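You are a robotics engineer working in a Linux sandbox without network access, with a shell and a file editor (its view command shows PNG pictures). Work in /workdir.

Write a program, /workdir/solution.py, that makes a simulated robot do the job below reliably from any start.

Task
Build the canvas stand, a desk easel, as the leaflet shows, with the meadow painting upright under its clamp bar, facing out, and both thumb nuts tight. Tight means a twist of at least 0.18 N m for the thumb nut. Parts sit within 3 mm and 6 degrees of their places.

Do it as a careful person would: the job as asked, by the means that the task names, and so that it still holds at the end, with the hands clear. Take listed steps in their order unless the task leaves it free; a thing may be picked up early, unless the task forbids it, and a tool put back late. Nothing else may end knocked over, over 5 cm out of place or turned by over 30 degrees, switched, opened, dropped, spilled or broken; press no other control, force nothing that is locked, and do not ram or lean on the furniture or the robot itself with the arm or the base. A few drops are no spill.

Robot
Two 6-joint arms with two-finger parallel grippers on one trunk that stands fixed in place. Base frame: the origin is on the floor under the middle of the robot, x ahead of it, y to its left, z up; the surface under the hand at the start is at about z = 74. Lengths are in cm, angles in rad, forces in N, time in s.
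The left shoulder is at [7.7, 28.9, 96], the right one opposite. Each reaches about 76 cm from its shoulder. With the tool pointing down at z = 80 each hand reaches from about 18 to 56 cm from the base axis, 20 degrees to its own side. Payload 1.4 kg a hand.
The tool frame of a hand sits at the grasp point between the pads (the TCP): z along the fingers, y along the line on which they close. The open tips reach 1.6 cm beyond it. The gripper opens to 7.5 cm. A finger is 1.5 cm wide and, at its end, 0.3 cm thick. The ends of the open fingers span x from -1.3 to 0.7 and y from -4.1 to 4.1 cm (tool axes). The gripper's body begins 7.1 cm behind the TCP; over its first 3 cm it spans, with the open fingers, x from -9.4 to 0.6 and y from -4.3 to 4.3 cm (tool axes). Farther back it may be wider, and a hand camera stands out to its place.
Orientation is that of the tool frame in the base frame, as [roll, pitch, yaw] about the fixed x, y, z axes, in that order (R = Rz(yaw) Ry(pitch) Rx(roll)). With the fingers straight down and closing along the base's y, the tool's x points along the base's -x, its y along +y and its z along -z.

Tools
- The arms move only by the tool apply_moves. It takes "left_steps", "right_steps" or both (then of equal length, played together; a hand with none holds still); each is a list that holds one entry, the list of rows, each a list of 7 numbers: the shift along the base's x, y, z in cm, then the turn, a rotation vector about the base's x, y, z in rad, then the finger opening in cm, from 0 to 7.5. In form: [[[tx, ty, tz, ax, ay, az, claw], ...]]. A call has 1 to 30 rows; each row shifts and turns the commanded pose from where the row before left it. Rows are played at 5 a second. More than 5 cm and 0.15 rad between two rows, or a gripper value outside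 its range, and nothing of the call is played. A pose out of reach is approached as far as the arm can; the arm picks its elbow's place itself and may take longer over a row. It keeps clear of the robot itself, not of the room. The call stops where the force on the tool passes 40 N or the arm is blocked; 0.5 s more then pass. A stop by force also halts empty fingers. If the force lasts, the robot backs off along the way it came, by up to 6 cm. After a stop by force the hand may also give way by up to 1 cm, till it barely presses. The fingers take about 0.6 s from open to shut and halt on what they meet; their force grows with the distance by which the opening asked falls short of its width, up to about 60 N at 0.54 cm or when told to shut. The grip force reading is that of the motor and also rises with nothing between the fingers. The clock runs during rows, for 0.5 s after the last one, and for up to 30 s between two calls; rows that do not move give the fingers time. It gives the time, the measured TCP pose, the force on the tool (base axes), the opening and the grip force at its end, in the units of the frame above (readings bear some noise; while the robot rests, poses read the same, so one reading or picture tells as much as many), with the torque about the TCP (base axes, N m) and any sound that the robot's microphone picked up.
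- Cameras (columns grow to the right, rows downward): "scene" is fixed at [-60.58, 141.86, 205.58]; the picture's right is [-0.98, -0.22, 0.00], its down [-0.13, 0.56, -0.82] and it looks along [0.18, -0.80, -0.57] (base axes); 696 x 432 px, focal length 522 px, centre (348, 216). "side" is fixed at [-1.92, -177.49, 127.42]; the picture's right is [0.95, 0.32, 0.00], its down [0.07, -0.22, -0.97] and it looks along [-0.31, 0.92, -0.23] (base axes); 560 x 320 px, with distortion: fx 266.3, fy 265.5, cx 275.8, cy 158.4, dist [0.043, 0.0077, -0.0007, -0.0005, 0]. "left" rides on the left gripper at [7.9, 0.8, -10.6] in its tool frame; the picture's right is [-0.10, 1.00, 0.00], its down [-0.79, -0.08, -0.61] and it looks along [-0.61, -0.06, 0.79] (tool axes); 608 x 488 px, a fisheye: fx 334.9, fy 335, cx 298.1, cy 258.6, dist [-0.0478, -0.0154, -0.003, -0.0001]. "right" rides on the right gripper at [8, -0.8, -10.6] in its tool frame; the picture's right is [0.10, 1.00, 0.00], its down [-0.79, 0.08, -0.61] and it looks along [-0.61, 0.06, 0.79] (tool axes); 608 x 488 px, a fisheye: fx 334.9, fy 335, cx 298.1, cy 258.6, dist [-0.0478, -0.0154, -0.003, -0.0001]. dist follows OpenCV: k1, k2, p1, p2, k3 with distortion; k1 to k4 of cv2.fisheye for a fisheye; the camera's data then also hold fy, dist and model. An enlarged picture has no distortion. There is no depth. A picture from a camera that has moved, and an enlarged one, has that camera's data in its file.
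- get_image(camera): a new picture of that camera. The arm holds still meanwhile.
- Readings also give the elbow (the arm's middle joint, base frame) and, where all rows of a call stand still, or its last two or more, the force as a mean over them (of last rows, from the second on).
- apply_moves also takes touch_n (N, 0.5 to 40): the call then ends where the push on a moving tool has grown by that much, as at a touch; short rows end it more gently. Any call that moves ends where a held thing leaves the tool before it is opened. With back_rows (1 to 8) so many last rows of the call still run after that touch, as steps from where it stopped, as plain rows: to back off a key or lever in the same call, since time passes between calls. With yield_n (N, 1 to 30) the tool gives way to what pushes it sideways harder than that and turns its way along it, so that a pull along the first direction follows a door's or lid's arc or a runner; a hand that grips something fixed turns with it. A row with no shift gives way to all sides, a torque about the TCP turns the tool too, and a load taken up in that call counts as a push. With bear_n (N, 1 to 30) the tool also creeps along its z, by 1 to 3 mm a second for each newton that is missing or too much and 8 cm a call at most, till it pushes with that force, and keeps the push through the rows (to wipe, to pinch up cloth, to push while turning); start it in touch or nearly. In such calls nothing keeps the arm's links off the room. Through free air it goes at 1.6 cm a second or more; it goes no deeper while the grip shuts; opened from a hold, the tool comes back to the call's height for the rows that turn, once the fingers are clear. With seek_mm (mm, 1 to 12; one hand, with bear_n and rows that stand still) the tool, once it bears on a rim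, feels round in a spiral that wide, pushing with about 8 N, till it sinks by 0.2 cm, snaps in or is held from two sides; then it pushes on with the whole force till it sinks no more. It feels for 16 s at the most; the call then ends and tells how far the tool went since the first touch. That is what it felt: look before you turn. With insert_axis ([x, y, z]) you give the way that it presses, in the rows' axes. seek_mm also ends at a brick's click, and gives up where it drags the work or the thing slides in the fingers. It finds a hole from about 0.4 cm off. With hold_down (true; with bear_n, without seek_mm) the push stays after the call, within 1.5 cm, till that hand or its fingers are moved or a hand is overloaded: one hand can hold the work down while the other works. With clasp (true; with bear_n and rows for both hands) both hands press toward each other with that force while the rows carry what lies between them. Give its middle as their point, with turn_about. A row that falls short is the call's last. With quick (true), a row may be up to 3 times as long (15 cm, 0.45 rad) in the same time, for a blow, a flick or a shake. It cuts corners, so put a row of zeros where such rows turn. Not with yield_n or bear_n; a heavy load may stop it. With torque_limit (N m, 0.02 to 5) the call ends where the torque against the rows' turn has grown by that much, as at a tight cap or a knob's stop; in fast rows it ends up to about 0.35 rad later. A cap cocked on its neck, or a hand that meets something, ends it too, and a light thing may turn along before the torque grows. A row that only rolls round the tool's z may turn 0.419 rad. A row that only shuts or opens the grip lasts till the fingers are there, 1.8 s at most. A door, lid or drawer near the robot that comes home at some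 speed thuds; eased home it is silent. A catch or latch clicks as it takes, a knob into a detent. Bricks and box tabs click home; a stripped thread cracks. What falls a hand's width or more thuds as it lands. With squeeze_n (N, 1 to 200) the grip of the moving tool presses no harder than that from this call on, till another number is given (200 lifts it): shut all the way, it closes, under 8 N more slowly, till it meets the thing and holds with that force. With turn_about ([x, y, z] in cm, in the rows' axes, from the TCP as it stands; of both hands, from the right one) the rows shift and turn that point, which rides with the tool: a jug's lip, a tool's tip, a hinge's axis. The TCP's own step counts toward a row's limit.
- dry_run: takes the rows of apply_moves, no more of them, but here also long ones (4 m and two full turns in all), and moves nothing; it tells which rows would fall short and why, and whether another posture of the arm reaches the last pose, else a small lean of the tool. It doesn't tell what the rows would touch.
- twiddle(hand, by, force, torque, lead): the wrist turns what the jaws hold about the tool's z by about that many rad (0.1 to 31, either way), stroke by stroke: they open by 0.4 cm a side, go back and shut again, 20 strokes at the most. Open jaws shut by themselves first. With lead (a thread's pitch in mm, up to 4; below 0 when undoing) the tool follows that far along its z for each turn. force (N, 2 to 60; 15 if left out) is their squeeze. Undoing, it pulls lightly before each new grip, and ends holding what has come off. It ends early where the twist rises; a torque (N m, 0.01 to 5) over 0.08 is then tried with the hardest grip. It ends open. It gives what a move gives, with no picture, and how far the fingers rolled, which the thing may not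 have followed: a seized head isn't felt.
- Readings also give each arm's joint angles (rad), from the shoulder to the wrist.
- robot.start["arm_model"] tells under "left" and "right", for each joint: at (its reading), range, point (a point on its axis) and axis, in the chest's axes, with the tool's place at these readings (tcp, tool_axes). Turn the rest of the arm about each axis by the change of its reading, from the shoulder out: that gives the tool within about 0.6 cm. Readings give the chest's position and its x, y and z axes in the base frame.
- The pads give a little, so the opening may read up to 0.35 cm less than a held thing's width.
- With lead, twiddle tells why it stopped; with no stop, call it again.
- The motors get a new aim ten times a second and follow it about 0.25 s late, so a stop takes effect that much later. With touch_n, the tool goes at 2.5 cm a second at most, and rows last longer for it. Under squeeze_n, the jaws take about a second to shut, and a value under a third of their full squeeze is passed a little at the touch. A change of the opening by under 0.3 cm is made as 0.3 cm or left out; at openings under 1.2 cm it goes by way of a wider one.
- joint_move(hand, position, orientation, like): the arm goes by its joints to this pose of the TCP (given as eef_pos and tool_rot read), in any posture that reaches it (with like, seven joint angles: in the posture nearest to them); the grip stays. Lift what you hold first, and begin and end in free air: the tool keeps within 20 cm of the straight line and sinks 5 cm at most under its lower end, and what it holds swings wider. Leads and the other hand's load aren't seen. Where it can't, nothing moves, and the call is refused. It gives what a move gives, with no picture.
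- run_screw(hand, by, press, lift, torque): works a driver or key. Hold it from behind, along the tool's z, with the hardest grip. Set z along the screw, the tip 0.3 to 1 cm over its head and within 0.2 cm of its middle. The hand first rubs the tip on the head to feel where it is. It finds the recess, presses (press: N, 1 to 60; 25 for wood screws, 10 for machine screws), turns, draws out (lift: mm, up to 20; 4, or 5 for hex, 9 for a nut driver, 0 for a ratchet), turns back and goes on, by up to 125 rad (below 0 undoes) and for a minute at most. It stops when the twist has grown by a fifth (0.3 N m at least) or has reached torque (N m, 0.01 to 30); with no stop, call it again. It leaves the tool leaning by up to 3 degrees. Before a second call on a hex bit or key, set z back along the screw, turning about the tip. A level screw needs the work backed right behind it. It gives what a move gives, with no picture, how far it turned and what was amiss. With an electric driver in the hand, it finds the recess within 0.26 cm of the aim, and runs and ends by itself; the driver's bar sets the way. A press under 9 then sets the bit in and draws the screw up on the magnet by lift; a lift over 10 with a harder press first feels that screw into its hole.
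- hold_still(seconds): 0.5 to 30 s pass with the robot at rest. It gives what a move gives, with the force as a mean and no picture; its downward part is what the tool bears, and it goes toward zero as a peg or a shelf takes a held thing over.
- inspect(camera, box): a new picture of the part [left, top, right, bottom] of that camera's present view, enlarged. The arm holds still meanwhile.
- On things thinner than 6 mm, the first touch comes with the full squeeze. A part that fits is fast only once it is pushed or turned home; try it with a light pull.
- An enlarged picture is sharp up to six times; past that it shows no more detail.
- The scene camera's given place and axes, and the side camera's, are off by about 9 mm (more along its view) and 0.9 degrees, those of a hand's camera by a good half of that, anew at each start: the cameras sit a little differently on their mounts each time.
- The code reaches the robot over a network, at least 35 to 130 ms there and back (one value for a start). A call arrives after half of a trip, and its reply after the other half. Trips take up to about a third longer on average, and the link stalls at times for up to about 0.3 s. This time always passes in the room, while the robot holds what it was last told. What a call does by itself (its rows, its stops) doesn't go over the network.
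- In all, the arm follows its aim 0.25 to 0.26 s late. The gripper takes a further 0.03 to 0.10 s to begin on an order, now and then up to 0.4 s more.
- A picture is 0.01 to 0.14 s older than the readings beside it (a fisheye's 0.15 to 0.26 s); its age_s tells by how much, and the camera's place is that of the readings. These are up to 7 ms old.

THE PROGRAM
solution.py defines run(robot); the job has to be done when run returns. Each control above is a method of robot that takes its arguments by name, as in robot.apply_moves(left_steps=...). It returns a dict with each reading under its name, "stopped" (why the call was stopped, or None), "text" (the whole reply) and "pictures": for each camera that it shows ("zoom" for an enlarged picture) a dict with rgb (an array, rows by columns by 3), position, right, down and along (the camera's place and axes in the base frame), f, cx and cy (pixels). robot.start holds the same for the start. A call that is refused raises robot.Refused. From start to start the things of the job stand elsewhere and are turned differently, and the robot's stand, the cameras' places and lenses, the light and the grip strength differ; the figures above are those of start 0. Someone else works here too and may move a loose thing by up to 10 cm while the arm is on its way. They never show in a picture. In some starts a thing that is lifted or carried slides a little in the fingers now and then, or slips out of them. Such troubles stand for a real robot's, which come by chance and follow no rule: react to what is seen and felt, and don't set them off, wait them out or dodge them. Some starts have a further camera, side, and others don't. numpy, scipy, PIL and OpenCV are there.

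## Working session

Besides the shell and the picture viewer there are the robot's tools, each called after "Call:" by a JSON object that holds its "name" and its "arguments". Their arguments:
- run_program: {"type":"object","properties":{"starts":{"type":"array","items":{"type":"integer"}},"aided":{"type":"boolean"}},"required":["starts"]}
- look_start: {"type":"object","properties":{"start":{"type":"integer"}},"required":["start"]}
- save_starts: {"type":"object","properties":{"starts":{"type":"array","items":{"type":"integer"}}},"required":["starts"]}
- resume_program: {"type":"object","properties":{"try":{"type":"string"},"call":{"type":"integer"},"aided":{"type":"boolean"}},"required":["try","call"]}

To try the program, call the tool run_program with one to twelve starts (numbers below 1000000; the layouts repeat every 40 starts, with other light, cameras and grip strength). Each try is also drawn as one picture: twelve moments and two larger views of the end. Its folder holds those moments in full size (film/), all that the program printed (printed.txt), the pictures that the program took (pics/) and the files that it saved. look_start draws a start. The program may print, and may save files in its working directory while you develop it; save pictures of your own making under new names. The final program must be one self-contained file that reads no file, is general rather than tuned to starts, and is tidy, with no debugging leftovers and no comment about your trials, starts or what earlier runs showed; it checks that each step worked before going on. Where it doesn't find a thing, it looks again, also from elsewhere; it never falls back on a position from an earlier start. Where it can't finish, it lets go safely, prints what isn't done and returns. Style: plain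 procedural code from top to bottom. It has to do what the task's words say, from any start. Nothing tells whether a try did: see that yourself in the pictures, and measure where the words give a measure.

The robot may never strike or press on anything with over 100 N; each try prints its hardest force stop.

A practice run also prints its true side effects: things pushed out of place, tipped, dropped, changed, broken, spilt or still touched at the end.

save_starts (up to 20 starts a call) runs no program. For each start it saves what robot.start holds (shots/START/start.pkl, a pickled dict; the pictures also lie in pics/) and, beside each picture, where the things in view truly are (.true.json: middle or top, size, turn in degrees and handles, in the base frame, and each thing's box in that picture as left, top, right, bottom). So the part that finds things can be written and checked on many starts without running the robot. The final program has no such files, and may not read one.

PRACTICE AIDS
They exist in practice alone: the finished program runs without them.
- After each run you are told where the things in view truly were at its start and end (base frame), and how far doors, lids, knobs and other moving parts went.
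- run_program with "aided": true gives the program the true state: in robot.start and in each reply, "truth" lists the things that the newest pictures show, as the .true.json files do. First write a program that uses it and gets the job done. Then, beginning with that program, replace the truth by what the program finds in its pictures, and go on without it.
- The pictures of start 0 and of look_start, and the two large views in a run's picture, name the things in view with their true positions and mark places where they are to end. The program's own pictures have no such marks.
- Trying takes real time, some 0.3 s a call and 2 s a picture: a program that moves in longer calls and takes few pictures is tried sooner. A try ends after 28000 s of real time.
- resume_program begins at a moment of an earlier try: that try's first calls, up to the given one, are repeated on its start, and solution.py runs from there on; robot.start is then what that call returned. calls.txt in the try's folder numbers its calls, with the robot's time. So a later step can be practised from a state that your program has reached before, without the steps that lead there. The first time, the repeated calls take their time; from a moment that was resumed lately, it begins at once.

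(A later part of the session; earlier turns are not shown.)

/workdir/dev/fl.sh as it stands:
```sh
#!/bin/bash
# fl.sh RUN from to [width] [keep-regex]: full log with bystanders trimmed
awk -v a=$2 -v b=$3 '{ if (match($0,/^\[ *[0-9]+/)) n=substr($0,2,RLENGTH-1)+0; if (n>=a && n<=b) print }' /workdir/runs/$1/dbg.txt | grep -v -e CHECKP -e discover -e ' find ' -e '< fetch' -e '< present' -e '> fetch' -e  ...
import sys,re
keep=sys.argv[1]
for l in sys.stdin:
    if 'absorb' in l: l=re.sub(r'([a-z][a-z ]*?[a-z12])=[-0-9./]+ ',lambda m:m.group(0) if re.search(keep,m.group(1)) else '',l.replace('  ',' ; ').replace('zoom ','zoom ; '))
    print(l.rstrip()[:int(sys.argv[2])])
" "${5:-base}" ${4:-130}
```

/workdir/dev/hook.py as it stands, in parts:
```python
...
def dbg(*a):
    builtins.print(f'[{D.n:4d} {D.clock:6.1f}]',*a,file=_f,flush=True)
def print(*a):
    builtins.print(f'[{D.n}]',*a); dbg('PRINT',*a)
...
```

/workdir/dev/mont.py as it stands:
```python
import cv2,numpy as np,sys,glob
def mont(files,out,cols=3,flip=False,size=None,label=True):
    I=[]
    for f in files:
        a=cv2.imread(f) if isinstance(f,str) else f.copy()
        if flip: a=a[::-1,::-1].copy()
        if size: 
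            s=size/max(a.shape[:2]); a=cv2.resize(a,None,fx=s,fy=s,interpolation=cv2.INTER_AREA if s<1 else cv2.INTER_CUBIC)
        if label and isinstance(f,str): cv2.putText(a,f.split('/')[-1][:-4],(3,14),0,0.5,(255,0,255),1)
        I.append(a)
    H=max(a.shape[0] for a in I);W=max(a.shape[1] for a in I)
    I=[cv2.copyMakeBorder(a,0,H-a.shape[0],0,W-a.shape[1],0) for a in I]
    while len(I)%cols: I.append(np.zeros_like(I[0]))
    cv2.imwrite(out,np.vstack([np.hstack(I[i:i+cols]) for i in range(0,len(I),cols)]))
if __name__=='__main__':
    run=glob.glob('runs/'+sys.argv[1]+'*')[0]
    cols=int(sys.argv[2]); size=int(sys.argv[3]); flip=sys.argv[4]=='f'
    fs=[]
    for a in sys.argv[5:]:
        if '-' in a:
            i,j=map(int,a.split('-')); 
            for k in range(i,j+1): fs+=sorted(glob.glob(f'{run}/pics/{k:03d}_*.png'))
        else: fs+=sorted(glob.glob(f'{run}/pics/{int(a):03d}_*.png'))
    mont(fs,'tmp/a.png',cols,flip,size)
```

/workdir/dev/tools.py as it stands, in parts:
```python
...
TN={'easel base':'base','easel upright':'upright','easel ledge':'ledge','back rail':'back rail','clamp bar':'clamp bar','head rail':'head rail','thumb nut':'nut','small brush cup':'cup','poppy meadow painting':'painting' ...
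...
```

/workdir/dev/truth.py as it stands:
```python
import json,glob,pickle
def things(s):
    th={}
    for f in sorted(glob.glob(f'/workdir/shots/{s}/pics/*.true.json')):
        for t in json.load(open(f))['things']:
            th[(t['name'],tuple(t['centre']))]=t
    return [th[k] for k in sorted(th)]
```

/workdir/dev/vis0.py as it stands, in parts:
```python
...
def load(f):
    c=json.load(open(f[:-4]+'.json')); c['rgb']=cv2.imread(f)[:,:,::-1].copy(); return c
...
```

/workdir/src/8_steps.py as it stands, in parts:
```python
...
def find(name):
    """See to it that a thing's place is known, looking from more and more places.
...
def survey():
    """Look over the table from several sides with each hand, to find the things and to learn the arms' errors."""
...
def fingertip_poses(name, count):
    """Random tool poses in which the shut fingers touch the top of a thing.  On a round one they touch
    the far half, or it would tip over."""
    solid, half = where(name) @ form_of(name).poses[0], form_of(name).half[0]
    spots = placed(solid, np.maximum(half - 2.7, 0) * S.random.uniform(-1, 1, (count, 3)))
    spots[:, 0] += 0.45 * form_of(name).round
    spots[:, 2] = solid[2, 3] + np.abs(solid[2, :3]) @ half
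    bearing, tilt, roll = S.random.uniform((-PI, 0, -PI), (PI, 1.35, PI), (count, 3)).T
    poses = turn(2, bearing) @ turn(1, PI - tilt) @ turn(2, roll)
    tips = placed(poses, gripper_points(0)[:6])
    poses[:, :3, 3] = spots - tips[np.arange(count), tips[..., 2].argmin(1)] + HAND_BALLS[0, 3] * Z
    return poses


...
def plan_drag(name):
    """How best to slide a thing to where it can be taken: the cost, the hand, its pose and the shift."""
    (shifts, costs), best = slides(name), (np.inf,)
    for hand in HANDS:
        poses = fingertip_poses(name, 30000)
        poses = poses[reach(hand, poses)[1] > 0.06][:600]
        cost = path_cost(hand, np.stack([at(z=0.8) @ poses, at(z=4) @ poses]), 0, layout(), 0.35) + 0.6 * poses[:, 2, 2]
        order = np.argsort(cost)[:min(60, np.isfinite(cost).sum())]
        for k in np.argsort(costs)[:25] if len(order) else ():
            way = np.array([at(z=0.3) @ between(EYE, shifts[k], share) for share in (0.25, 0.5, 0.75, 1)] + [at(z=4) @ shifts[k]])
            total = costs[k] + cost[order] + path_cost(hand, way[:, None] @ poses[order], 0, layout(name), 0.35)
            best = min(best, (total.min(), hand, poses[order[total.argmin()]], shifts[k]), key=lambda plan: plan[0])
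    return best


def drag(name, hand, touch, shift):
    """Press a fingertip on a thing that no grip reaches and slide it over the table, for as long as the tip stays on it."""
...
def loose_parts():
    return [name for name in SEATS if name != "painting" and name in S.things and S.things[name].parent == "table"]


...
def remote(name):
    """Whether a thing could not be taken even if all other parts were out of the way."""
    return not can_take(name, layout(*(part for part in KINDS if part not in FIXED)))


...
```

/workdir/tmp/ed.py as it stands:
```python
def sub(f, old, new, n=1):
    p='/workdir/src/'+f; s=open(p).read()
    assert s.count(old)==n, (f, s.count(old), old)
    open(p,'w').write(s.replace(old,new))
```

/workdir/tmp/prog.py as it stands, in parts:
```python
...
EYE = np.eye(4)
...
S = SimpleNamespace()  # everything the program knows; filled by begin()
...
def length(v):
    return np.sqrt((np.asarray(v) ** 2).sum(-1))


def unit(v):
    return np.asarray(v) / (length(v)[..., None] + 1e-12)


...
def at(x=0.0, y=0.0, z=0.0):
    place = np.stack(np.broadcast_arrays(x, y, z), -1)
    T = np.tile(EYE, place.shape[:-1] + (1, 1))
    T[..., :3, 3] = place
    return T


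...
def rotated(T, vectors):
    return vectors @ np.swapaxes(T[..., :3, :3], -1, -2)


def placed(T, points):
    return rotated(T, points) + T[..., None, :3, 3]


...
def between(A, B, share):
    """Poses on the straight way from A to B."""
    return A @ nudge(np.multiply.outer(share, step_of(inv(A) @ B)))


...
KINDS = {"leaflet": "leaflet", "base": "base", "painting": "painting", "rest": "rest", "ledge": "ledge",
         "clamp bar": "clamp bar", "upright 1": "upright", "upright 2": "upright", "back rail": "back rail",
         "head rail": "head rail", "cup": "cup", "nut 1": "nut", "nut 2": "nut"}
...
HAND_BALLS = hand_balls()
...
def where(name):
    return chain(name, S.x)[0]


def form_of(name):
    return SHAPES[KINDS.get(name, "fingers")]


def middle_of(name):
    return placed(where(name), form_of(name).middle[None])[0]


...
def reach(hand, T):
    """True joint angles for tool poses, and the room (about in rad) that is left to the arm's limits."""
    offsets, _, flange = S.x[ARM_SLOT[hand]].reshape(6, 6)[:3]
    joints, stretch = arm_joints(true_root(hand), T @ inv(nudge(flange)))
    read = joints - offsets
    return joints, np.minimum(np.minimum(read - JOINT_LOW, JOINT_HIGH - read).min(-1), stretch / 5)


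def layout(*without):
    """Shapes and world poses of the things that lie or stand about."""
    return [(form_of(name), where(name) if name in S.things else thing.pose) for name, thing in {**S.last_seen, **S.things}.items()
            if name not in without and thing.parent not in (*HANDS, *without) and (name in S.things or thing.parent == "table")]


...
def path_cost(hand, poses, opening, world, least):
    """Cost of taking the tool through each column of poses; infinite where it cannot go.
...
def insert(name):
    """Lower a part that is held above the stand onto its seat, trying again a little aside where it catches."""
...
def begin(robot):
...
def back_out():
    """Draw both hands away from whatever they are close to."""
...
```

View /workdir/tmp/b.png

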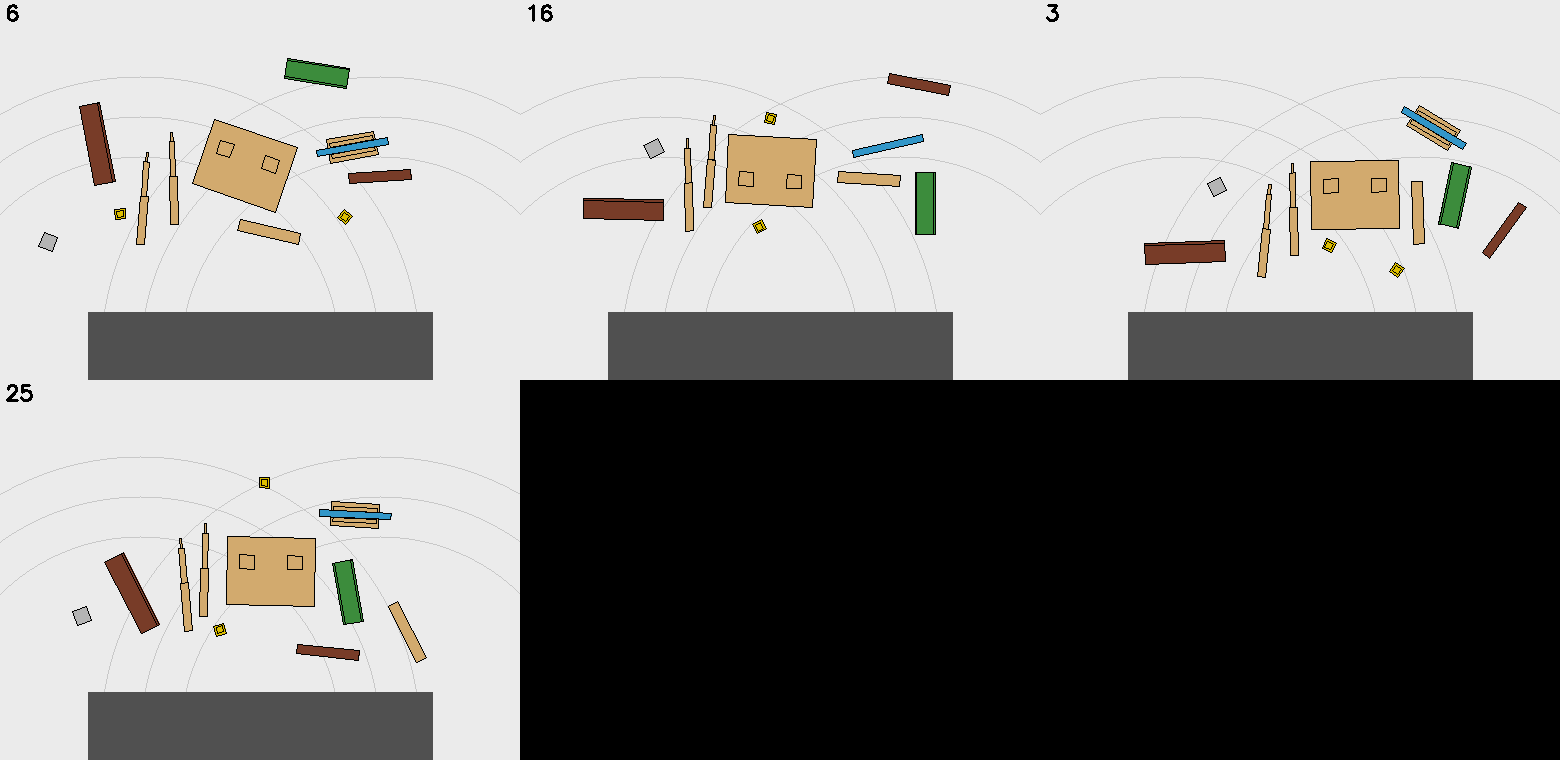

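```bash
cd /workdir && bash dev/fl.sh 027_start6 573 625 170 clamp; cat tmp/d2.py; python3 tmp/d2.py 027_start6 573 640 'clamp bar' | head -50
```

```text
[ 573 ; 966.8] absorb left ; clamp bar=0.96/0.83 0.3s
[ 573  966.8] < view   5.2s
[ 573  966.8] < confirm painting 0.0 True 12.0s
[ 573  966.8] < mount painting  239.2s
[ 573  966.8] > mount clamp bar
[ 573  966.8] > drag clamp bar right
[ 575  978.3]   claw right 2.50 -> 2.51 0.0
[ 577 ; 984.1] absorb right ; clamp bar=0.97/0.10 0.1s
[ 578  985.8]   claw right 0.00 -> 0.0 39.3
[ 579  988.4]   glide right calls 1 err [-0.12 -0.05 -0.03] [ 0.34 -0.13 -0.33] F [0.5, 0.8, 0.6]
[ 581  998.7]    slid [-2.3   1.78] -0.36 [3.3, -1.4, 6.1]
[ 582 1003.5]    slid [-6.13  3.12] -2.41 [0.6, -4.5, 7.8]
[ 585 1008.5]   claw right 2.50 -> 2.51 0.0
[ 586 1008.5] absorb right ; clamp bar=0.96/7.07 0.4s
[ 586 1008.5] < drag clamp bar right  37.6s
[ 586 1008.5] > view 19.11879474466349
[ 587 1010.4]   claw left 7.50 -> 7.5 0.1
[ 588 1011.5]   claw right 7.50 -> 7.46 0.1
[ 590 1017.4] absorb right ; clamp bar=0.97/0.33 0.2s
[ 590 1017.4] < view 19.11879474466349  9.1s
[ 590 1017.4] > drag clamp bar right
[ 592 1027.4]   claw right 2.50 -> 2.48 0.2
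[ 594 1033.0] absorb right ; clamp bar=0.97/0.21 0.1s
[ 595 1034.7]   claw right 0.00 -> 0.0 40.3
[ 597 1038.3]   glide right calls 2 err [ 0.07 -0.08 -0.  ] [ 0.22 -0.46  0.16] F [-1.8, -0.2, 1.0]
[ 599 1048.6]    slid [-2.55  1.74] -0.43 [1.0, -1.7, 7.7]
[ 600 1053.3]    slid [-7.42  3.38] -2.06 [5.6, -3.2, 6.1]
[ 603 1058.2]   claw right 2.50 -> 2.51 0.0
[ 604 1058.2] absorb right ; clamp bar=0.97/7.91 0.4s
[ 604 1058.2] < drag clamp bar right  33.0s
[ 604 1058.2] > view 19.11879474466349
[ 605 1060.3]   claw right 7.50 -> 7.49 0.0
[ 607 1065.8] absorb right ; clamp bar=0.97/0.30 0.2s
[ 607 1065.8] < view 19.11879474466349  7.3s
[ 607 1065.8] > drag clamp bar right
[ 609 1075.6]   claw right 2.50 -> 2.51 0.2
[ 611 1081.2] absorb right ; clamp bar=0.97/0.31 0.1s
[ 612 1082.8]   claw right 0.00 -> 0.0 39.7
[ 613 1085.3]   glide right calls 1 err [ 0.03 -0.05 -0.  ] [ 0.19  0.11 -0.06] F [-0.6, -0.7, 1.0]
[ 615 1095.6]    slid [-2.4   1.94] -0.45 [2.3, -1.5, 5.6]
[ 616 1100.4]    slid [-6.41  3.54] -2.36 [4.3, -3.3, 6.1]
[ 619 1105.4]   claw right 2.50 -> 2.51 0.1
[ 620 1105.4] absorb right ; clamp bar=0.97/7.47 0.4s
[ 620 1105.4] < drag clamp bar right  35.8s
[ 620 1105.4] > view 19.11879474466349
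[ 621 1107.7]   claw right 7.50 -> 7.46 0.1
[ 623 1113.1] absorb right ; clamp bar=0.97/0.31 0.3s
[ 623 1113.1] < view 19.11879474466349  8.3s
[ 623 1113.1] > drag clamp bar right
[ 625 1123.4]   claw right 2.50 -> 2.51 0.0
import sys,pickle; sys.path.insert(0,'/workdir/dev')
from tools import *
log=pickle.load(open(run_dir(sys.argv[1])+'/log.pkl','rb'))
for n,name,kw,rep in log:
    if int(sys.argv[2])<=n<=int(sys.argv[3]) and name=='apply_moves':
        h='left' if 'left_steps' in kw else 'right'; r=np.array(kw[h+'_steps'][0])
        tr=[(t['name'][-9:],t['centre'],t['yaw']) for t in (rep.get('truth') or []) if len(sys.argv)>4 and sys.argv[4] in t['name']]
        print(n,h[0],len(r),r[:,:3].sum(0).round(1),r[-1,6].round(1),{k:v for k,v in kw.items() if 'steps' not in k and k!='insert_axis'},rep[h+'_eef_pos'],rep[h+'_ft_force'],(rep['stopped'] or '')[:60],tr)
574 l 28 [-13.8  14.5   2.3] 7.5 {} [21.71, 39.76, 105.8] [0.9, -0.7, 0.8]  [('clamp bar', [76.7, -14.3, 75.0], 81.0)]
575 r 1 [0. 0. 0.] 2.5 {'squeeze_n': 200} [30.47, 8.29, 90.04] [0.1, 0.4, -0.4]  [('clamp bar', [76.7, -14.3, 75.0], 81.0)]
576 r 24 [ 44.7 -26.4  -8.7] 2.5 {} [75.21, -18.05, 81.6] [-4.3, 0.3, 1.1]  [('clamp bar', [76.7, -14.3, 75.0], 81.0)]
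578 r 1 [0. 0. 0.] 0.0 {'squeeze_n': 200} [75.21, -18.15, 81.62] [1.3, -0.4, 0.6]  [('clamp bar', [76.7, -14.3, 75.0], 81.0)]
579 r 10 [ 0.  -0.1 -3.6] 0.0 {} [75.13, -18.22, 77.96] [0.5, 0.8, 0.6]  [('clamp bar', [76.7, -14.3, 75.0], 81.0)]
580 r 20 [0. 0. 0.] 0.0 {'bear_n': 3} [75.94, -18.1, 77.64] [-4.4, -0.2, 5.3]  [('clamp bar', [76.8, -14.3, 75.0], 81.0)]
581 r 26 [-4.  2. -0.] 0.0 {'bear_n': 3} [73.55, -16.26, 77.3] [3.3, -1.4, 6.1]  [('clamp bar', [76.8, -14.3, 75.0], 81.0)]
582 r 21 [-4.1  1.9 -0. ] 0.0 {'bear_n': 3} [69.75, -14.88, 75.26] [0.6, -4.5, 7.8]  [('clamp bar', [77.0, -14.2, 75.0], 82.0)]
583 r 11 [-0.  -0.   7.9] 0.0 {} [67.1, -14.51, 79.07] [2.7, 0.4, -2.3]  [('clamp bar', [77.0, -14.2, 75.0], 82.0)]
584 r 4 [-0. -0.  4.] 0.0 {} [67.05, -14.54, 83.07] [2.3, 0.0, -1.5]  [('clamp bar', [77.0, -14.2, 75.0], 82.0)]
585 r 1 [0. 0. 0.] 2.5 {'squeeze_n': 200} [67.03, -14.52, 83.15] [2.7, 0.6, -0.6]  [('clamp bar', [77.0, -14.2, 75.0], 82.0)]
587 l 1 [0. 0. 0.] 7.5 {'squeeze_n': 200} [21.68, 39.74, 105.76] [0.2, -0.7, -0.4]  [('clamp bar', [77.0, -14.2, 75.0], 82.0)]
588 r 1 [0. 0. 0.] 7.5 {'squeeze_n': 200} [66.93, -14.46, 83.08] [2.9, 0.8, 0.0]  [('clamp bar', [77.0, -14.2, 75.0], 82.0)]
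589 r 26 [ 1.7  0.8 -0.2] 7.5 {} [68.77, -13.61, 82.97] [-3.2, -1.5, 0.6]  [('clamp bar', [77.0, -14.2, 75.0], 82.0)]
591 l 2 [ 0.1  0.1 -0.3] 7.5 {} [21.7, 39.78, 105.52] [0.3, -0.1, 0.0]  [('clamp bar', [77.0, -14.2, 75.0], 82.0)]
592 r 1 [0. 0. 0.] 2.5 {'squeeze_n': 200} [68.82, -13.6, 82.97] [0.6, 0.4, 0.0]  [('clamp bar', [77.0, -14.2, 75.0], 82.0)]
593 r 24 [ 6.6 -5.6 -1.1] 2.5 {} [75.38, -19.15, 81.92] [-3.8, -0.1, 0.6]  [('clamp bar', [77.0, -14.2, 75.0], 82.0)]
595 r 1 [0. 0. 0.] 0.0 {'squeeze_n': 200} [75.38, -19.2, 81.93] [1.1, 0.8, -0.3]  [('clamp bar', [77.0, -14.2, 75.0], 82.0)]
596 r 10 [ 0.   0.  -3.8] 0.0 {} [75.29, -19.08, 78.19] [0.4, -1.1, 1.7]  [('clamp bar', [77.0, -14.2, 75.0], 82.0)]
597 r 2 [ 0.2 -0.1 -0. ] 0.0 {} [75.5, -19.17, 78.17] [-1.8, -0.2, 1.0]  [('clamp bar', [77.0, -14.2, 75.0], 82.0)]
598 r 20 [0. 0. 0.] 0.0 {'bear_n': 3} [76.3, -19.08, 77.73] [-4.8, -0.6, 4.8]  [('clamp bar', [77.0, -14.2, 75.0], 82.0)]
599 r 26 [-4.1  1.9 -0. ] 0.0 {'bear_n': 3} [73.74, -17.34, 77.33] [1.0, -1.7, 7.7]  [('clamp bar', [77.0, -14.2, 75.0], 82.0)]
600 r 21 [-4.1  1.8 -0. ] 0.0 {'bear_n': 3} [68.9, -15.65, 75.59] [5.6, -3.2, 6.1]  [('clamp bar', [76.7, -14.2, 75.0], 82.0)]
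601 r 11 [-0.  -0.   7.6] 0.0 {} [67.22, -15.64, 80.46] [0.1, 0.2, -1.8]  [('clamp bar', [76.7, -14.2, 75.0], 82.0)]
602 r 3 [-0.  -0.   2.5] 0.0 {} [67.23, -15.68, 82.94] [1.8, -0.3, -1.4]  [('clamp bar', [76.7, -14.2, 75.0], 82.0)]
603 r 1 [0. 0. 0.] 2.5 {'squeeze_n': 200} [67.24, -15.73, 82.95] [2.0, -0.1, -1.5]  [('clamp bar', [76.7, -14.2, 75.0], 82.0)]
605 r 1 [0. 0. 0.] 7.5 {'squeeze_n': 200} [67.23, -15.63, 82.97] [1.8, 0.3, -1.1]  [('clamp bar', [76.7, -14.2, 75.0], 82.0)]
606 r 24 [2.  3.3 1.1] 7.5 {} [69.34, -12.38, 84.46] [-0.4, 0.2, 0.4]  [('clamp bar', [76.7, -14.2, 75.0], 82.0)]
608 l 2 [0.1 0.1 0.1] 7.5 {} [21.71, 39.81, 105.43] [-0.4, -0.2, -0.3]  [('clamp bar', [76.7, -14.2, 75.0], 82.0)]
609 r 1 [0. 0. 0.] 2.5 {'squeeze_n': 200} [69.15, -12.43, 84.09] [4.3, 2.2, -0.2]  [('clamp bar', [76.7, -14.2, 75.0], 82.0)]
610 r 24 [ 6.1 -6.4 -2.3] 2.5 {} [75.3, -18.7, 82.12] [-1.6, 0.1, 0.7]  [('clamp bar', [76.7, -14.2, 75.0], 82.0)]
612 r 1 [0. 0. 0.] 0.0 {'squeeze_n': 200} [75.29, -18.74, 82.09] [0.7, 0.7, -0.1]  [('clamp bar', [76.7, -14.2, 75.0], 82.0)]
613 r 10 [-0.  -0.2 -4.1] 0.0 {} [75.33, -18.9, 78.09] [-0.6, -0.7, 1.0]  [('clamp bar', [76.7, -14.2, 75.0], 82.0)]
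614 r 20 [0. 0. 0.] 0.0 {'bear_n': 3} [76.12, -18.73, 77.64] [-0.4, -0.8, 4.1]  [('clamp bar', [76.8, -14.2, 75.0], 82.0)]
615 r 26 [-4.   2.1  0. ] 0.0 {'bear_n': 3} [73.72, -16.83, 77.34] [2.3, -1.5, 5.6]  [('clamp bar', [76.8, -14.2, 75.0], 82.0)]
616 r 21 [-4.  2. -0.] 0.0 {'bear_n': 3} [69.71, -15.23, 75.43] [4.3, -3.3, 6.1]  [('clamp bar', [76.9, -14.2, 75.0], 83.0)]
617 r 11 [-0.  -0.   7.9] 0.0 {} [67.33, -14.88, 79.57] [0.7, 0.3, -2.2]  [('clamp bar', [76.9, -14.2, 75.0], 83.0)]
618 r 4 [-0.  -0.   3.6] 0.0 {} [67.29, -14.88, 83.24] [-2.0, -0.9, -0.8]  [('clamp bar', [76.9, -14.2, 75.0], 83.0)]
619 r 1 [0. 0. 0.] 2.5 {'squeeze_n': 200} [67.25, -14.88, 83.24] [3.5, 1.7, -1.9]  [('clamp bar', [76.9, -14.2, 75.0], 83.0)]
621 r 1 [0. 0. 0.] 7.5 {'squeeze_n': 200} [67.24, -14.81, 83.27] [-0.2, 0.8, -1.4]  [('clamp bar', [76.9, -14.2, 75.0], 83.0)]
622 r 23 [ 2.8  3.9 -1. ] 7.5 {} [70.24, -10.81, 82.6] [-5.2, -3.4, 1.1]  [('clamp bar', [76.9, -14.2, 75.0], 83.0)]
624 l 2 [ 0. -0.  0.] 7.5 {} [21.76, 39.78, 105.44] [-0.4, 0.0, -1.8]  [('clamp bar', [76.9, -14.2, 75.0], 83.0)]
625 r 1 [0. 0. 0.] 2.5 {'squeeze_n': 200} [70.06, -10.85, 82.19] [0.8, 0.0, -1.1]  [('clamp bar', [76.9, -14.2, 75.0], 83.0)]
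626 r 10 [ 5.6 -6.2  0.2] 2.5 {} [75.47, -17.09, 82.26] [-0.6, 0.3, -1.6]  [('clamp bar', [76.9, -14.2, 75.0], 83.0)]
628 r 1 [0. 0. 0.] 0.0 {'squeeze_n': 200} [75.47, -17.1, 82.21] [-0.7, -0.3, -0.1]  [('clamp bar', [76.9, -14.2, 75.0], 83.0)]
629 r 10 [ 0.2  0.  -3.8] 0.0 {} [75.73, -17.06, 78.85] [-5.7, -1.1, 1.1]  [('clamp bar', [76.9, -14.2, 75.0], 83.0)]
630 r 2 [-0.1  0.1 -0.3] 0.0 {} [75.7, -17.04, 78.6] [0.2, 0.2, 0.7]  [('clamp bar', [76.9, -14.2, 75.0], 83.0)]
631 r 20 [0. 0. 0.] 0.0 {'bear_n': 3} [76.6, -16.84, 77.9] [-1.9, 0.9, 5.3]  [('clamp bar', [76.9, -14.2, 75.0], 83.0)]
632 r 27 [-4.1  2.  -0. ] 0.0 {'bear_n': 3} [74.08, -15.08, 77.55] [2.2, -0.7, 6.5]  [('clamp bar', [76.9, -14.2, 75.0], 83.0)]
633 r 20 [-4.1  1.9 -0. ] 0.0 {'bear_n': 3} [69.98, -13.53, 75.58] [2.1, -2.7, 5.7]  [('clamp bar', [76.9, -14.2, 75.0], 83.0)]
```

```bash
cd /workdir && cat > tmp/g1.py <<'EOF'
import sys,pickle,re,glob; sys.path.insert(0,'/workdir/dev')
from tools import *
for r in sorted(glob.glob('/workdir/runs/0[2-9]*')):
    if not os.path.exists(r+'/log.pkl') or not os.path.exists(r+'/dbg.txt'): continue
    txt=open(r+'/dbg.txt').read()
    st=[(int(a),b) for a,b in re.findall(r'\[ *(\d+) +[\d.]+\] > drag (.*) (?:left|right)',txt)]
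    en=[int(a) for a in re.findall(r'\[ *(\d+) +[\d.]+\] < drag',txt)]
    if not st: continue
    log=pickle.load(open(r+'/log.pkl','rb'))
    for k,((a,name),b) in enumerate(zip(st,en)):
        if k>7: break
        rows=[(n,kw,rep) for n,nm,kw,rep in log if a<n<=b and 'bear_n' in kw]
        if not rows: continue
        h='left' if 'left_steps' in rows[0][1] else 'right'
        R=Rotation.from_euler('xyz',rows[0][2][h+'_tool_rot']).as_matrix()
        def tr(rep,p):
            c=[np.array(t['centre']) for t in (rep.get('truth') or []) if TN.get(t['name'])==KINDS[name]]
            return min(c,key=lambda v:length(v-p)) if c else np.full(3,np.nan)
        p0=np.array(rows[0][2][h+'_eef_pos']); p1=np.array(rows[-1][2][h+'_eef_pos'])
        t0=tr(rows[0][2],p0); t1=tr(rows[-1][2],p1)
        print(os.path.basename(r),a,name,h[0],'down in tool axes',(-R[2]).round(2),'hand',(p1-p0).round(1),'thing',t0,(t1-t0).round(1),rows[0][1]['bear_n'])
EOF
python3 tmp/g1.py
```

```text
027_start1 27 ledge l down in tool axes [-0.33 -0.12  0.94] hand [ 3.2 14.4  0. ] thing [21.9 25.5 75. ] [1.6 8.3 0. ] 3
027_start1 792 nut 1 r down in tool axes [0.26 0.06 0.96] hand [-2.9 -0.2 -0.3] thing [30.7 -0.8 74.7] [-1.8 -0.1  0. ] 5
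027_start14 27 nut 2 r down in tool axes [ 0.25 -0.78  0.57] hand [-4.2  3.5 -0.3] thing [69.9 -1.1 75. ] [-3.8  2.9 -0.1] 3
027_start16 81 nut 2 r down in tool axes [0.22 0.87 0.44] hand [-5.2 -2.7 -0.6] thing [72.6 -4.7 74.9] [-4.9 -2.4 -0.1] 3
027_start16 505 head rail r down in tool axes [ 0.2  -0.72  0.66] hand [-5.8 20.4 -0.5] thing [ 74.2 -34.9  75.1] [-5.8 19.7 -0.1] 4
027_start16 525 head rail r down in tool axes [0.48 0.44 0.76] hand [ 0.2 -3.3 -1.2] thing [ 66.1 -14.1  74.6] [-0.4 -0.3  0. ] 4
027_start16 540 head rail r down in tool axes [0.17 0.48 0.86] hand [ 0.4 -4.  -0.8] thing [ 65.4 -14.5  74.6] [-0.1 -1.6  0. ] 4
027_start16 555 head rail r down in tool axes [0.25 0.4  0.88] hand [ 0.8 -2.7 -1.2] thing [ 64.9 -16.2  74.6] [ 0.2 -0.2  0. ] 4
027_start16 569 head rail r down in tool axes [ 0.04 -0.61  0.79] hand [3.  2.4 0. ] thing [ 65.2 -16.3  74.6] [1.8 1.4 0.1] 4
027_start16 584 head rail r down in tool axes [ 0.08 -0.69  0.72] hand [ 1.8  4.3 -0.1] thing [ 67.1 -14.8  74.6] [0.5 0.8 0. ] 4
027_start21 29 back rail l down in tool axes [0.4  0.61 0.68] hand [-1.9  6.3 -2. ] thing [68.5  6.9 74.9] [0. 0. 0.] 3
027_start21 45 back rail l down in tool axes [0.09 0.74 0.67] hand [-3.2  5.8 -2. ] thing [68.5  6.9 74.9] [-1.4  1.3  0.4] 3
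027_start21 62 back rail l down in tool axes [ 0.56 -0.49  0.66] hand [-1.   6.  -0.2] thing [66.7  8.5 75.3] [-1.2  5.5  0. ] 3
027_start21 325 back rail l down in tool axes [0.28 0.48 0.83] hand [-6.4  1.5 -2.6] thing [64.5 15.1 75.5] [-1.7  1.2 -0.6] 3
027_start6 573 clamp bar r down in tool axes [ 0.4  -0.77  0.51] hand [-6.2  3.2 -2.4] thing [ 76.8 -14.3  75. ] [0.2 0.1 0. ] 3
027_start6 590 clamp bar r down in tool axes [ 0.6  -0.65  0.47] hand [-7.4  3.4 -2.1] thing [ 77.  -14.2  75. ] [-0.3  0.   0. ] 3
027_start6 607 clamp bar r down in tool axes [ 0.52 -0.71  0.48] hand [-6.4  3.5 -2.2] thing [ 76.8 -14.2  75. ] [0.1 0.  0. ] 3
027_start6 623 clamp bar r down in tool axes [0.27 0.81 0.52] hand [-6.6  3.3 -2.3] thing [ 76.9 -14.2  75. ] [0. 0. 0.] 3
027_start6 640 clamp bar r down in tool axes [0.2  0.88 0.44] hand [-7.   3.4 -2.3] thing [ 77.  -14.2  75. ] [-0.5  0.1  0. ] 3
027_start6 657 clamp bar r down in tool axes [ 0.48 -0.7   0.53] hand [-6.5  3.1 -2.4] thing [ 76.6 -14.1  75. ] [0. 0. 0.] 3
027_start6 673 clamp bar r down in tool axes [ 0.43 -0.77  0.47] hand [-6.5  3.1 -2.4] thing [ 76.7 -14.1  75. ] [0. 0. 0.] 3
027_start6 690 clamp bar r down in tool axes [0.36 0.78 0.51] hand [-6.8  3.1 -2.3] thing [ 76.8 -14.1  75. ] [-0.1  0.   0. ] 3
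```

```bash
cd /workdir && python3 - <<'EOF'
import sys; sys.path.insert(0,'tmp')
from ed import sub
sub('8_steps.py','''    """Random tool poses in which the shut fingers touch the top of a thing.  On a round one they touch
    the far half, or it would tip over."""
    solid, half = where(name) @ form_of(name).poses[0], form_of(name).half[0]
    spots = placed(solid, np.maximum(half - 2.7, 0) * S.random.uniform(-1, 1, (count, 3)))
    spots[:, 0] += 0.45 * form_of(name).round
    spots[:, 2] = solid[2, 3] + np.abs(solid[2, :3]) @ half
''','''    """Random tool poses from which the shut fingers sink onto a thing, and the level direction in which each hooks
    over its edge, if it does.  A round thing is touched on the far half of its top, or it would tip over."""
    solid, half = where(name) @ form_of(name).poses[0], form_of(name).half[0]
    sides = np.vstack([np.eye(3), -np.eye(3)])[S.random.integers(6, size=count)] * (not form_of(name).round)
    spots = placed(solid, np.where(sides, sides * (half + 1.2), np.maximum(half - 2.7, 0) * S.random.uniform(-1, 1, (count, 3))))
    spots[:, 0] += 0.45 * form_of(name).round
    spots[:, 2] = solid[2, 3] + np.abs(solid[2, :3]) @ half
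''')
sub('8_steps.py','''    poses[:, :3, 3] = spots - tips[np.arange(count), tips[..., 2].argmin(1)] + HAND_BALLS[0, 3] * Z
    return poses
''','''    poses[:, :3, 3] = spots - tips[np.arange(count), tips[..., 2].argmin(1)] + HAND_BALLS[0, 3] * Z
    return poses, rotated(solid, sides) * (1, 1, 0)
''')
sub('8_steps.py','''        poses = fingertip_poses(name, 30000)
        poses = poses[reach(hand, poses)[1] > 0.06][:600]
        cost = path_cost(hand, np.stack([at(z=0.8) @ poses, at(z=4) @ poses]), 0, layout(), 0.35) + 0.6 * poses[:, 2, 2]
        order = np.argsort(cost)[:min(60, np.isfinite(cost).sum())]
        for k in np.argsort(costs)[:25] if len(order) else ():
            way = np.array([at(z=0.3) @ between(EYE, shifts[k], share) for share in (0.25, 0.5, 0.75, 1)] + [at(z=4) @ shifts[k]])
            total = costs[k] + cost[order] + path_cost(hand, way[:, None] @ poses[order], 0, layout(name), 0.35)
            best = min(best, (total.min(), hand, poses[order[total.argmin()]], shifts[k]), key=lambda plan: plan[0])
    return best
''','''        poses, hooks = fingertip_poses(name, 90000)
        some = np.nonzero(reach(hand, poses)[1] > 0.06)[0][:2000]
        poses, hooks, hooked = poses[some], hooks[some], length(hooks[some]) > 0.5
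        cost = path_cost(hand, np.stack([at(z=0.8) @ poses, at(z=4) @ poses]), 0, layout(), 0.35) + 0.6 * poses[:, 2, 2]
        poses_low = at(z=0.3 - 0.9 * hooked) @ poses
        for k in np.argsort(costs)[:40]:
            pull = -hooks @ unit(shifts[k][:3, 3])
            rough = costs[k] + cost + np.where(hooked, np.where(pull > 0.65, 2 - 2 * pull, np.inf), 2 * (not form_of(name).round))
            order = np.argsort(rough)[:min(40, (rough < best[0]).sum())]
            if len(order):
                way = np.array([between(EYE, shifts[k], share) for share in (0, 0.25, 0.5, 0.75, 1)] + [at(z=4) @ shifts[k]])
                total = rough[order] + path_cost(hand, way[:, None] @ poses_low[order], 0, layout(name), 0.35)
                best = min(best, (total.min(), hand, poses[order[total.argmin()]], shifts[k]), key=lambda plan: plan[0])
    return best
''')
EOF
cat > dev/x_drag.py <<'EOF'

def _run(robot):
    begin(robot); survey()
    for name in loose_parts():
        for _ in range(4):
            find(name)
            if not remote(name): break
            cost,*plan=plan_drag(name); dbg('PLAN',name,cost,*( [plan[0],plan[1][:3,3],-plan[1][2,:3],plan[2][:3,3],middle_of(name)] if plan else []))
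            if not plan: break
            try: drag(name,*plan)
            except Trouble as e: print(e); back_out()
EOF
bash dev/build.sh dev/x_drag.py; cat dev/simplan.py | head -80
```

```text
# plan-only simulation with true poses
import sys; sys.path.insert(0,'/workdir/dev')
from tools import *
LOG=[]
def setup(s):
    begin(load_start(s)); tp=truth_poses(s)
    for n,T in tp.items(): put(n,'table',T,np.zeros((6,6)))
    pts=np.vstack([placed(T,form_of(n).skin) for n,T in tp.items()])
    lo=np.minimum(pts.min(0)-1.5,38); hi=pts.max(0)+1.5
    S.grey_votes=((S.floor[:,0]>lo[0])&(S.floor[:,0]<max(hi[0],lo[0]+55))&(S.floor[:,1]>min(lo[1],-57))&(S.floor[:,1]<max(hi[1],57)))*1.0
    return lo[0]
def grab(hand,name,k):
    g=GRIPS[KINDS[name]]; put(name,hand,where(hand)@inv(g.pose[k]),np.zeros((6,6))); S.arm[hand].opening=g.width[k]
def take(hand,name,way,k):
    grab(hand,name,k); LOG.append(f'{hand[0].upper()}:{name}'+(f'~{way}' if name=='painting' and way else ''))
def put_down(name,spot):
    put(name,'table',spot,np.zeros((6,6))); LOG[-1]+='>'
def hand_over(name,T,twin,k):
    grab(OTHER[holder(name)],name,k); LOG[-1]+='^'
def find(name):
    if name not in S.things: raise Trouble('unknown')
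def drag(name,*plan):
    put(name,'table',plan[2]@where(name),np.zeros((6,6))); LOG.append(f'{plan[0][0].upper()}:{name}:drag{plan[2][:2,3].round()}t{np.degrees(np.arccos(-plan[1][2,2])):.0f}>')
G.take,G.put_down,G.find,G.hand_over,G.drag=take,put_down,find,hand_over,drag
def sim(s):
    LOG.clear(); t=time.time(); edge=setup(s); bad=[]
    G.back_out=lambda:None; G.print=lambda t:LOG.append(t+'>')
    try: G.persist(G.place_base)
    except Trouble as e:
        bad.append(f'base: {e}')
        if S.site is None: print(s,bad); return
        put('base','table',S.site,np.zeros((6,6)))
    G.gather()
    for n in SEATS:
        try: G.fetch(n,lambda h,g: seat_cost(h,n,where('base'),layout(n),g))
        except Trouble as e: bad.append(f'{e} {middle_of(n)[:2]}')
        put(n,'base',where('base')@SEATS[n][0],np.zeros((6,6)))
    print(s,f'edge {edge:.0f} site',S.site[:2,3],round(np.degrees(np.arctan2(S.site[1,0],S.site[0,0]))),' '.join(l.replace(' ','') for l in LOG if l[-1] in '>^' or '~' in l),f'{time.time()-t:.0f}s',bad,flush=True)
if __name__=='__main__':
    for s in sys.argv[1:]: sim(int(s))
```

Call:
{"name": "run_program", "arguments": {"starts": [6,16,21,1,25,14], "aided": true}}

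```text
start 6: the program ran to its end; ended at 84 s after 32 calls; force stops 0; side effects: none; picture: runs/029_start6/film.png
truly, at the start (base frame, cm): easel base middle [53.6, 3.8, 77.2], turned -109.0 degrees; easel upright middle [50.4, 21.7, 74.6], turned -88.0 degrees; easel upright middle [45.4, 29.0, 74.6], turned -94.0 degrees; easel ledge middle [59.0, 40.7, 75.0], turned 11.0 degrees; back rail middle [37.0, -2.3, 74.9], turned 77.0 degrees; clamp bar middle [76.7, -14.3, 75.0], turned 81.0 degrees; head rail middle [50.9, -30.0, 74.6], turned -86.0 degrees; poppy meadow painting middle [58.2, -23.1, 81.3], turned -80.0 degrees; small brush cup middle [34.5, 52.9, 76.1], turned -111.0 degrees; thumb nut middle [40.8, -21.2, 74.7], turned 49.0 degrees; thumb nut middle [41.5, 34.9, 74.7], turned -176.0 degrees; canvas rest middle [58.2, -23.1, 75.4], turned -80.0 degrees
truly, at the end (base frame, cm): easel base middle [53.6, 3.8, 77.2], turned -109.0 degrees; easel upright middle [50.4, 21.7, 74.6], turned -88.0 degrees; easel upright middle [45.4, 29.0, 74.6], turned -94.0 degrees; easel ledge middle [59.0, 40.7, 75.0], turned 11.0 degrees; back rail middle [37.0, -2.3, 74.9], turned 77.0 degrees; clamp bar middle [76.7, -14.3, 75.0], turned 81.0 degrees; head rail middle [50.9, -30.0, 74.6], turned -86.0 degrees; poppy meadow painting middle [58.2, -23.1, 81.3], turned -80.0 degrees; small brush cup middle [34.5, 52.9, 76.1], turned -111.0 degrees; thumb nut middle [40.8, -21.2, 74.7], turned 49.0 degrees; thumb nut middle [41.5, 34.9, 74.7], turned -176.0 degrees; canvas rest middle [58.2, -23.1, 75.4], turned -80.0 degrees
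calls 32 clock 83.8 real 113

start 16: the program ran to its end; ended at 82 s after 32 calls; force stops 0; side effects: none; picture: runs/029_start16/film.png
truly, at the start (base frame, cm): easel base middle [52.2, 2.3, 77.2], turned 87.0 degrees; easel upright middle [54.6, 17.2, 74.6], turned -94.0 degrees; easel upright middle [48.8, 22.9, 74.6], turned -89.0 degrees; easel ledge middle [42.7, 39.2, 75.0], turned 89.0 degrees; back rail middle [50.3, -22.2, 74.9], turned -94.0 degrees; clamp bar middle [44.1, -36.3, 75.0], turned 0.0 degrees; head rail middle [73.9, -34.8, 74.6], turned 79.0 degrees; poppy meadow painting middle [58.5, -27.0, 81.3], turned -77.0 degrees; small brush cup middle [57.8, 31.5, 76.1], turned -152.0 degrees; thumb nut middle [65.4, 2.4, 74.7], turned -15.0 degrees; thumb nut middle [38.3, 5.1, 74.7], turned -61.0 degrees
truly, at the end (base frame, cm): easel base middle [52.2, 2.3, 77.2], turned 87.0 degrees; easel upright middle [54.6, 17.2, 74.6], turned -94.0 degrees; easel upright middle [48.8, 22.9, 74.6], turned -89.0 degrees; easel ledge middle [42.7, 39.2, 75.0], turned 89.0 degrees; back rail middle [50.3, -22.2, 74.9], turned -94.0 degrees; clamp bar middle [44.1, -36.3, 75.0], turned 0.0 degrees; head rail middle [73.9, -34.8, 74.6], turned 79.0 degrees; poppy meadow painting middle [58.5, -27.0, 81.3], turned -77.0 degrees; small brush cup middle [57.8, 31.5, 76.1], turned -152.0 degrees; thumb nut middle [65.4, 2.4, 74.7], turned -15.0 degrees; thumb nut middle [38.3, 5.1, 74.7], turned -61.0 degrees; canvas rest middle [58.5, -27.0, 75.4], turned -77.0 degrees
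calls 32 clock 82.3 real 106

start 21: the program ran to its end; ended at 130 s after 49 calls; force stops 0; side effects: none; picture: runs/029_start21/film.png
truly, at the start (base frame, cm): easel base middle [50.0, 14.1, 77.2], turned 86.0 degrees; easel upright middle [46.6, 28.2, 74.6], turned -90.0 degrees; easel upright middle [43.8, 33.8, 74.6], turned -89.0 degrees; easel ledge middle [50.9, 51.9, 75.0], turned 68.0 degrees; back rail middle [68.4, 7.0, 74.9], turned 49.0 degrees; clamp bar middle [42.2, -13.5, 75.0], turned -5.0 degrees; head rail middle [35.2, -29.1, 74.6], turned 119.0 degrees; poppy meadow painting middle [58.5, -12.6, 81.3], turned -97.0 degrees; small brush cup middle [35.6, 42.1, 76.1], turned 105.0 degrees; thumb nut middle [37.3, 10.5, 74.7], turned 157.0 degrees; thumb nut middle [38.4, -5.7, 74.7], turned -174.0 degrees; canvas rest middle [58.5, -12.6, 75.4], turned -97.0 degrees
truly, at the end (base frame, cm): easel base middle [50.0, 14.1, 77.2], turned 86.0 degrees; easel upright middle [46.6, 28.2, 74.6], turned -90.0 degrees; easel upright middle [43.8, 33.8, 74.6], turned -89.0 degrees; easel ledge middle [50.9, 51.9, 75.0], turned 68.0 degrees; back rail middle [65.0, 13.5, 74.9], turned 40.0 degrees; clamp bar middle [42.2, -13.5, 75.0], turned -5.0 degrees; head rail middle [35.2, -29.1, 74.6], turned 119.0 degrees; poppy meadow painting middle [58.5, -12.6, 81.3], turned -97.0 degrees; small brush cup middle [35.6, 42.1, 76.1], turned 105.0 degrees; thumb nut middle [37.3, 10.5, 74.7], turned 157.0 degrees; thumb nut middle [38.4, -5.7, 74.7], turned -174.0 degrees; canvas rest middle [58.5, -12.6, 75.4], turned -97.0 degrees; leaflet middle [78.2, 44.1, 87.3], turned -106.0 degrees
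calls 49 clock 130.0 real 164

start 1: the program ran to its end; ended at 132 s after 49 calls; force stops 0; side effects: none; picture: runs/029_start1/film.png
truly, at the start (base frame, cm): easel base middle [47.0, -7.3, 77.2], turned -97.0 degrees; easel upright middle [49.0, 10.0, 74.6], turned -100.0 degrees; easel upright middle [44.8, 18.1, 74.6], turned -82.0 degrees; easel ledge middle [21.9, 25.5, 75.0], turned 89.0 degrees; back rail middle [26.4, -19.9, 74.9], turned -22.0 degrees; clamp bar middle [32.0, -29.0, 75.0], turned 0.0 degrees; head rail middle [32.3, -41.3, 74.6], turned 152.0 degrees; poppy meadow painting middle [53.0, -33.2, 81.3], turned -80.0 degrees; small brush cup middle [51.4, 34.1, 76.1], turned -89.0 degrees; thumb nut middle [28.6, 23.5, 74.7], turned -38.0 degrees; thumb nut middle [33.3, -1.6, 74.7], turned 122.0 degrees; canvas rest middle [53.0, -33.2, 75.4], turned -80.0 degrees
truly, at the end (base frame, cm): easel base middle [47.0, -7.3, 77.2], turned -97.0 degrees; easel upright middle [49.0, 10.0, 74.6], turned -100.0 degrees; easel upright middle [44.8, 18.1, 74.6], turned -82.0 degrees; easel ledge middle [20.6, 37.7, 75.0], turned 104.0 degrees; back rail middle [26.4, -19.9, 74.9], turned -22.0 degrees; clamp bar middle [32.0, -29.0, 75.0], turned 0.0 degrees; head rail middle [32.3, -41.3, 74.6], turned 152.0 degrees; poppy meadow painting middle [53.0, -33.2, 81.3], turned -80.0 degrees; small brush cup middle [51.4, 34.1, 76.1], turned -89.0 degrees; thumb nut middle [28.6, 23.5, 74.7], turned -38.0 degrees; thumb nut middle [33.3, -1.6, 74.7], turned 122.0 degrees; canvas rest middle [53.0, -33.2, 75.4], turned -80.0 degrees
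calls 49 clock 131.5 real 154

start 25: the program ran to its end; ended at 133 s after 48 calls; force stops 0; side effects: none; picture: runs/029_start25/film.png
truly, at the start (base frame, cm): easel base middle [47.1, -2.7, 77.2], turned -91.0 degrees; easel upright middle [47.5, 13.8, 74.6], turned -91.0 degrees; easel upright middle [43.8, 18.8, 74.6], turned -85.0 degrees; easel ledge middle [41.7, 31.9, 75.0], turned 27.0 degrees; back rail middle [32.0, -36.8, 74.9], turned -153.0 degrees; clamp bar middle [41.9, -22.0, 75.0], turned 10.0 degrees; head rail middle [26.9, -16.9, 74.6], turned 84.0 degrees; poppy meadow painting middle [61.3, -23.8, 81.3], turned -93.0 degrees; small brush cup middle [36.1, 44.5, 76.1], turned 19.0 degrees; thumb nut middle [32.6, 10.0, 74.7], turned 107.0 degrees; thumb nut middle [69.3, -1.1, 74.7], turned -2.0 degrees; canvas rest middle [61.3, -23.8, 75.4], turned -93.0 degrees
truly, at the end (base frame, cm): easel base middle [46.5, -2.8, 77.2], turned -91.0 degrees; easel upright middle [47.5, 13.8, 74.6], turned -91.0 degrees; easel upright middle [43.8, 18.8, 74.6], turned -85.0 degrees; easel ledge middle [41.7, 31.9, 75.0], turned 27.0 degrees; back rail middle [32.0, -36.8, 74.9], turned -153.0 degrees; clamp bar middle [41.9, -22.0, 75.0], turned 10.0 degrees; head rail middle [26.9, -16.9, 74.6], turned 84.0 degrees; poppy meadow painting middle [61.3, -23.8, 81.3], turned -93.0 degrees; small brush cup middle [36.1, 44.5, 76.1], turned 19.0 degrees; thumb nut middle [32.6, 10.0, 74.7], turned 107.0 degrees; thumb nut middle [62.1, -2.4, 74.7], turned -2.0 degrees; canvas rest middle [61.3, -23.8, 75.4], turned -93.0 degrees; leaflet middle [74.0, 29.8, 87.3], turned -89.0 degrees
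calls 48 clock 133.1 real 162

start 14: the program ran to its end; ended at 221 s after 80 calls; force stops 0; side effects: none; picture: runs/029_start14/film.png
truly, at the start (base frame, cm): easel base middle [51.2, -4.4, 77.2], turned -90.0 degrees; easel upright middle [43.8, 11.7, 74.6], turned -94.0 degrees; easel upright middle [41.4, 18.6, 74.6], turned -82.0 degrees; easel ledge middle [46.9, 44.3, 75.0], turned 151.0 degrees; back rail middle [35.9, -16.4, 74.9], turned -98.0 degrees; clamp bar middle [50.6, -27.4, 75.0], turned 180.0 degrees; head rail middle [45.5, -46.0, 74.6], turned -158.0 degrees; poppy meadow painting middle [69.5, -23.1, 81.3], turned -88.0 degrees; small brush cup middle [38.4, 32.4, 76.1], turned -20.0 degrees; thumb nut middle [69.5, -1.2, 74.7], turned -109.0 degrees; thumb nut middle [30.8, 5.3, 74.7], turned 15.0 degrees; canvas rest middle [69.5, -23.1, 75.4], turned -88.0 degrees
truly, at the end (base frame, cm): easel base middle [50.1, -4.3, 77.2], turned -85.0 degrees; easel upright middle [43.8, 11.7, 74.6], turned -94.0 degrees; easel upright middle [41.4, 18.6, 74.6], turned -82.0 degrees; easel ledge middle [46.9, 44.3, 75.0], turned 151.0 degrees; back rail middle [35.9, -16.4, 74.9], turned -98.0 degrees; clamp bar middle [50.6, -27.4, 75.0], turned 180.0 degrees; head rail middle [45.5, -46.0, 74.6], turned -158.0 degrees; poppy meadow painting middle [69.5, -23.4, 81.3], turned -87.0 degrees; small brush cup middle [38.4, 32.4, 76.1], turned -20.0 degrees; thumb nut middle [69.0, -2.3, 74.7], turned -88.0 degrees; thumb nut middle [30.8, 5.3, 74.7], turned 15.0 degrees; canvas rest middle [69.5, -23.1, 75.4], turned -88.0 degrees; leaflet middle [77.0, 27.9, 87.3], turned -101.0 degrees
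calls 80 clock 221.4 real 250
```

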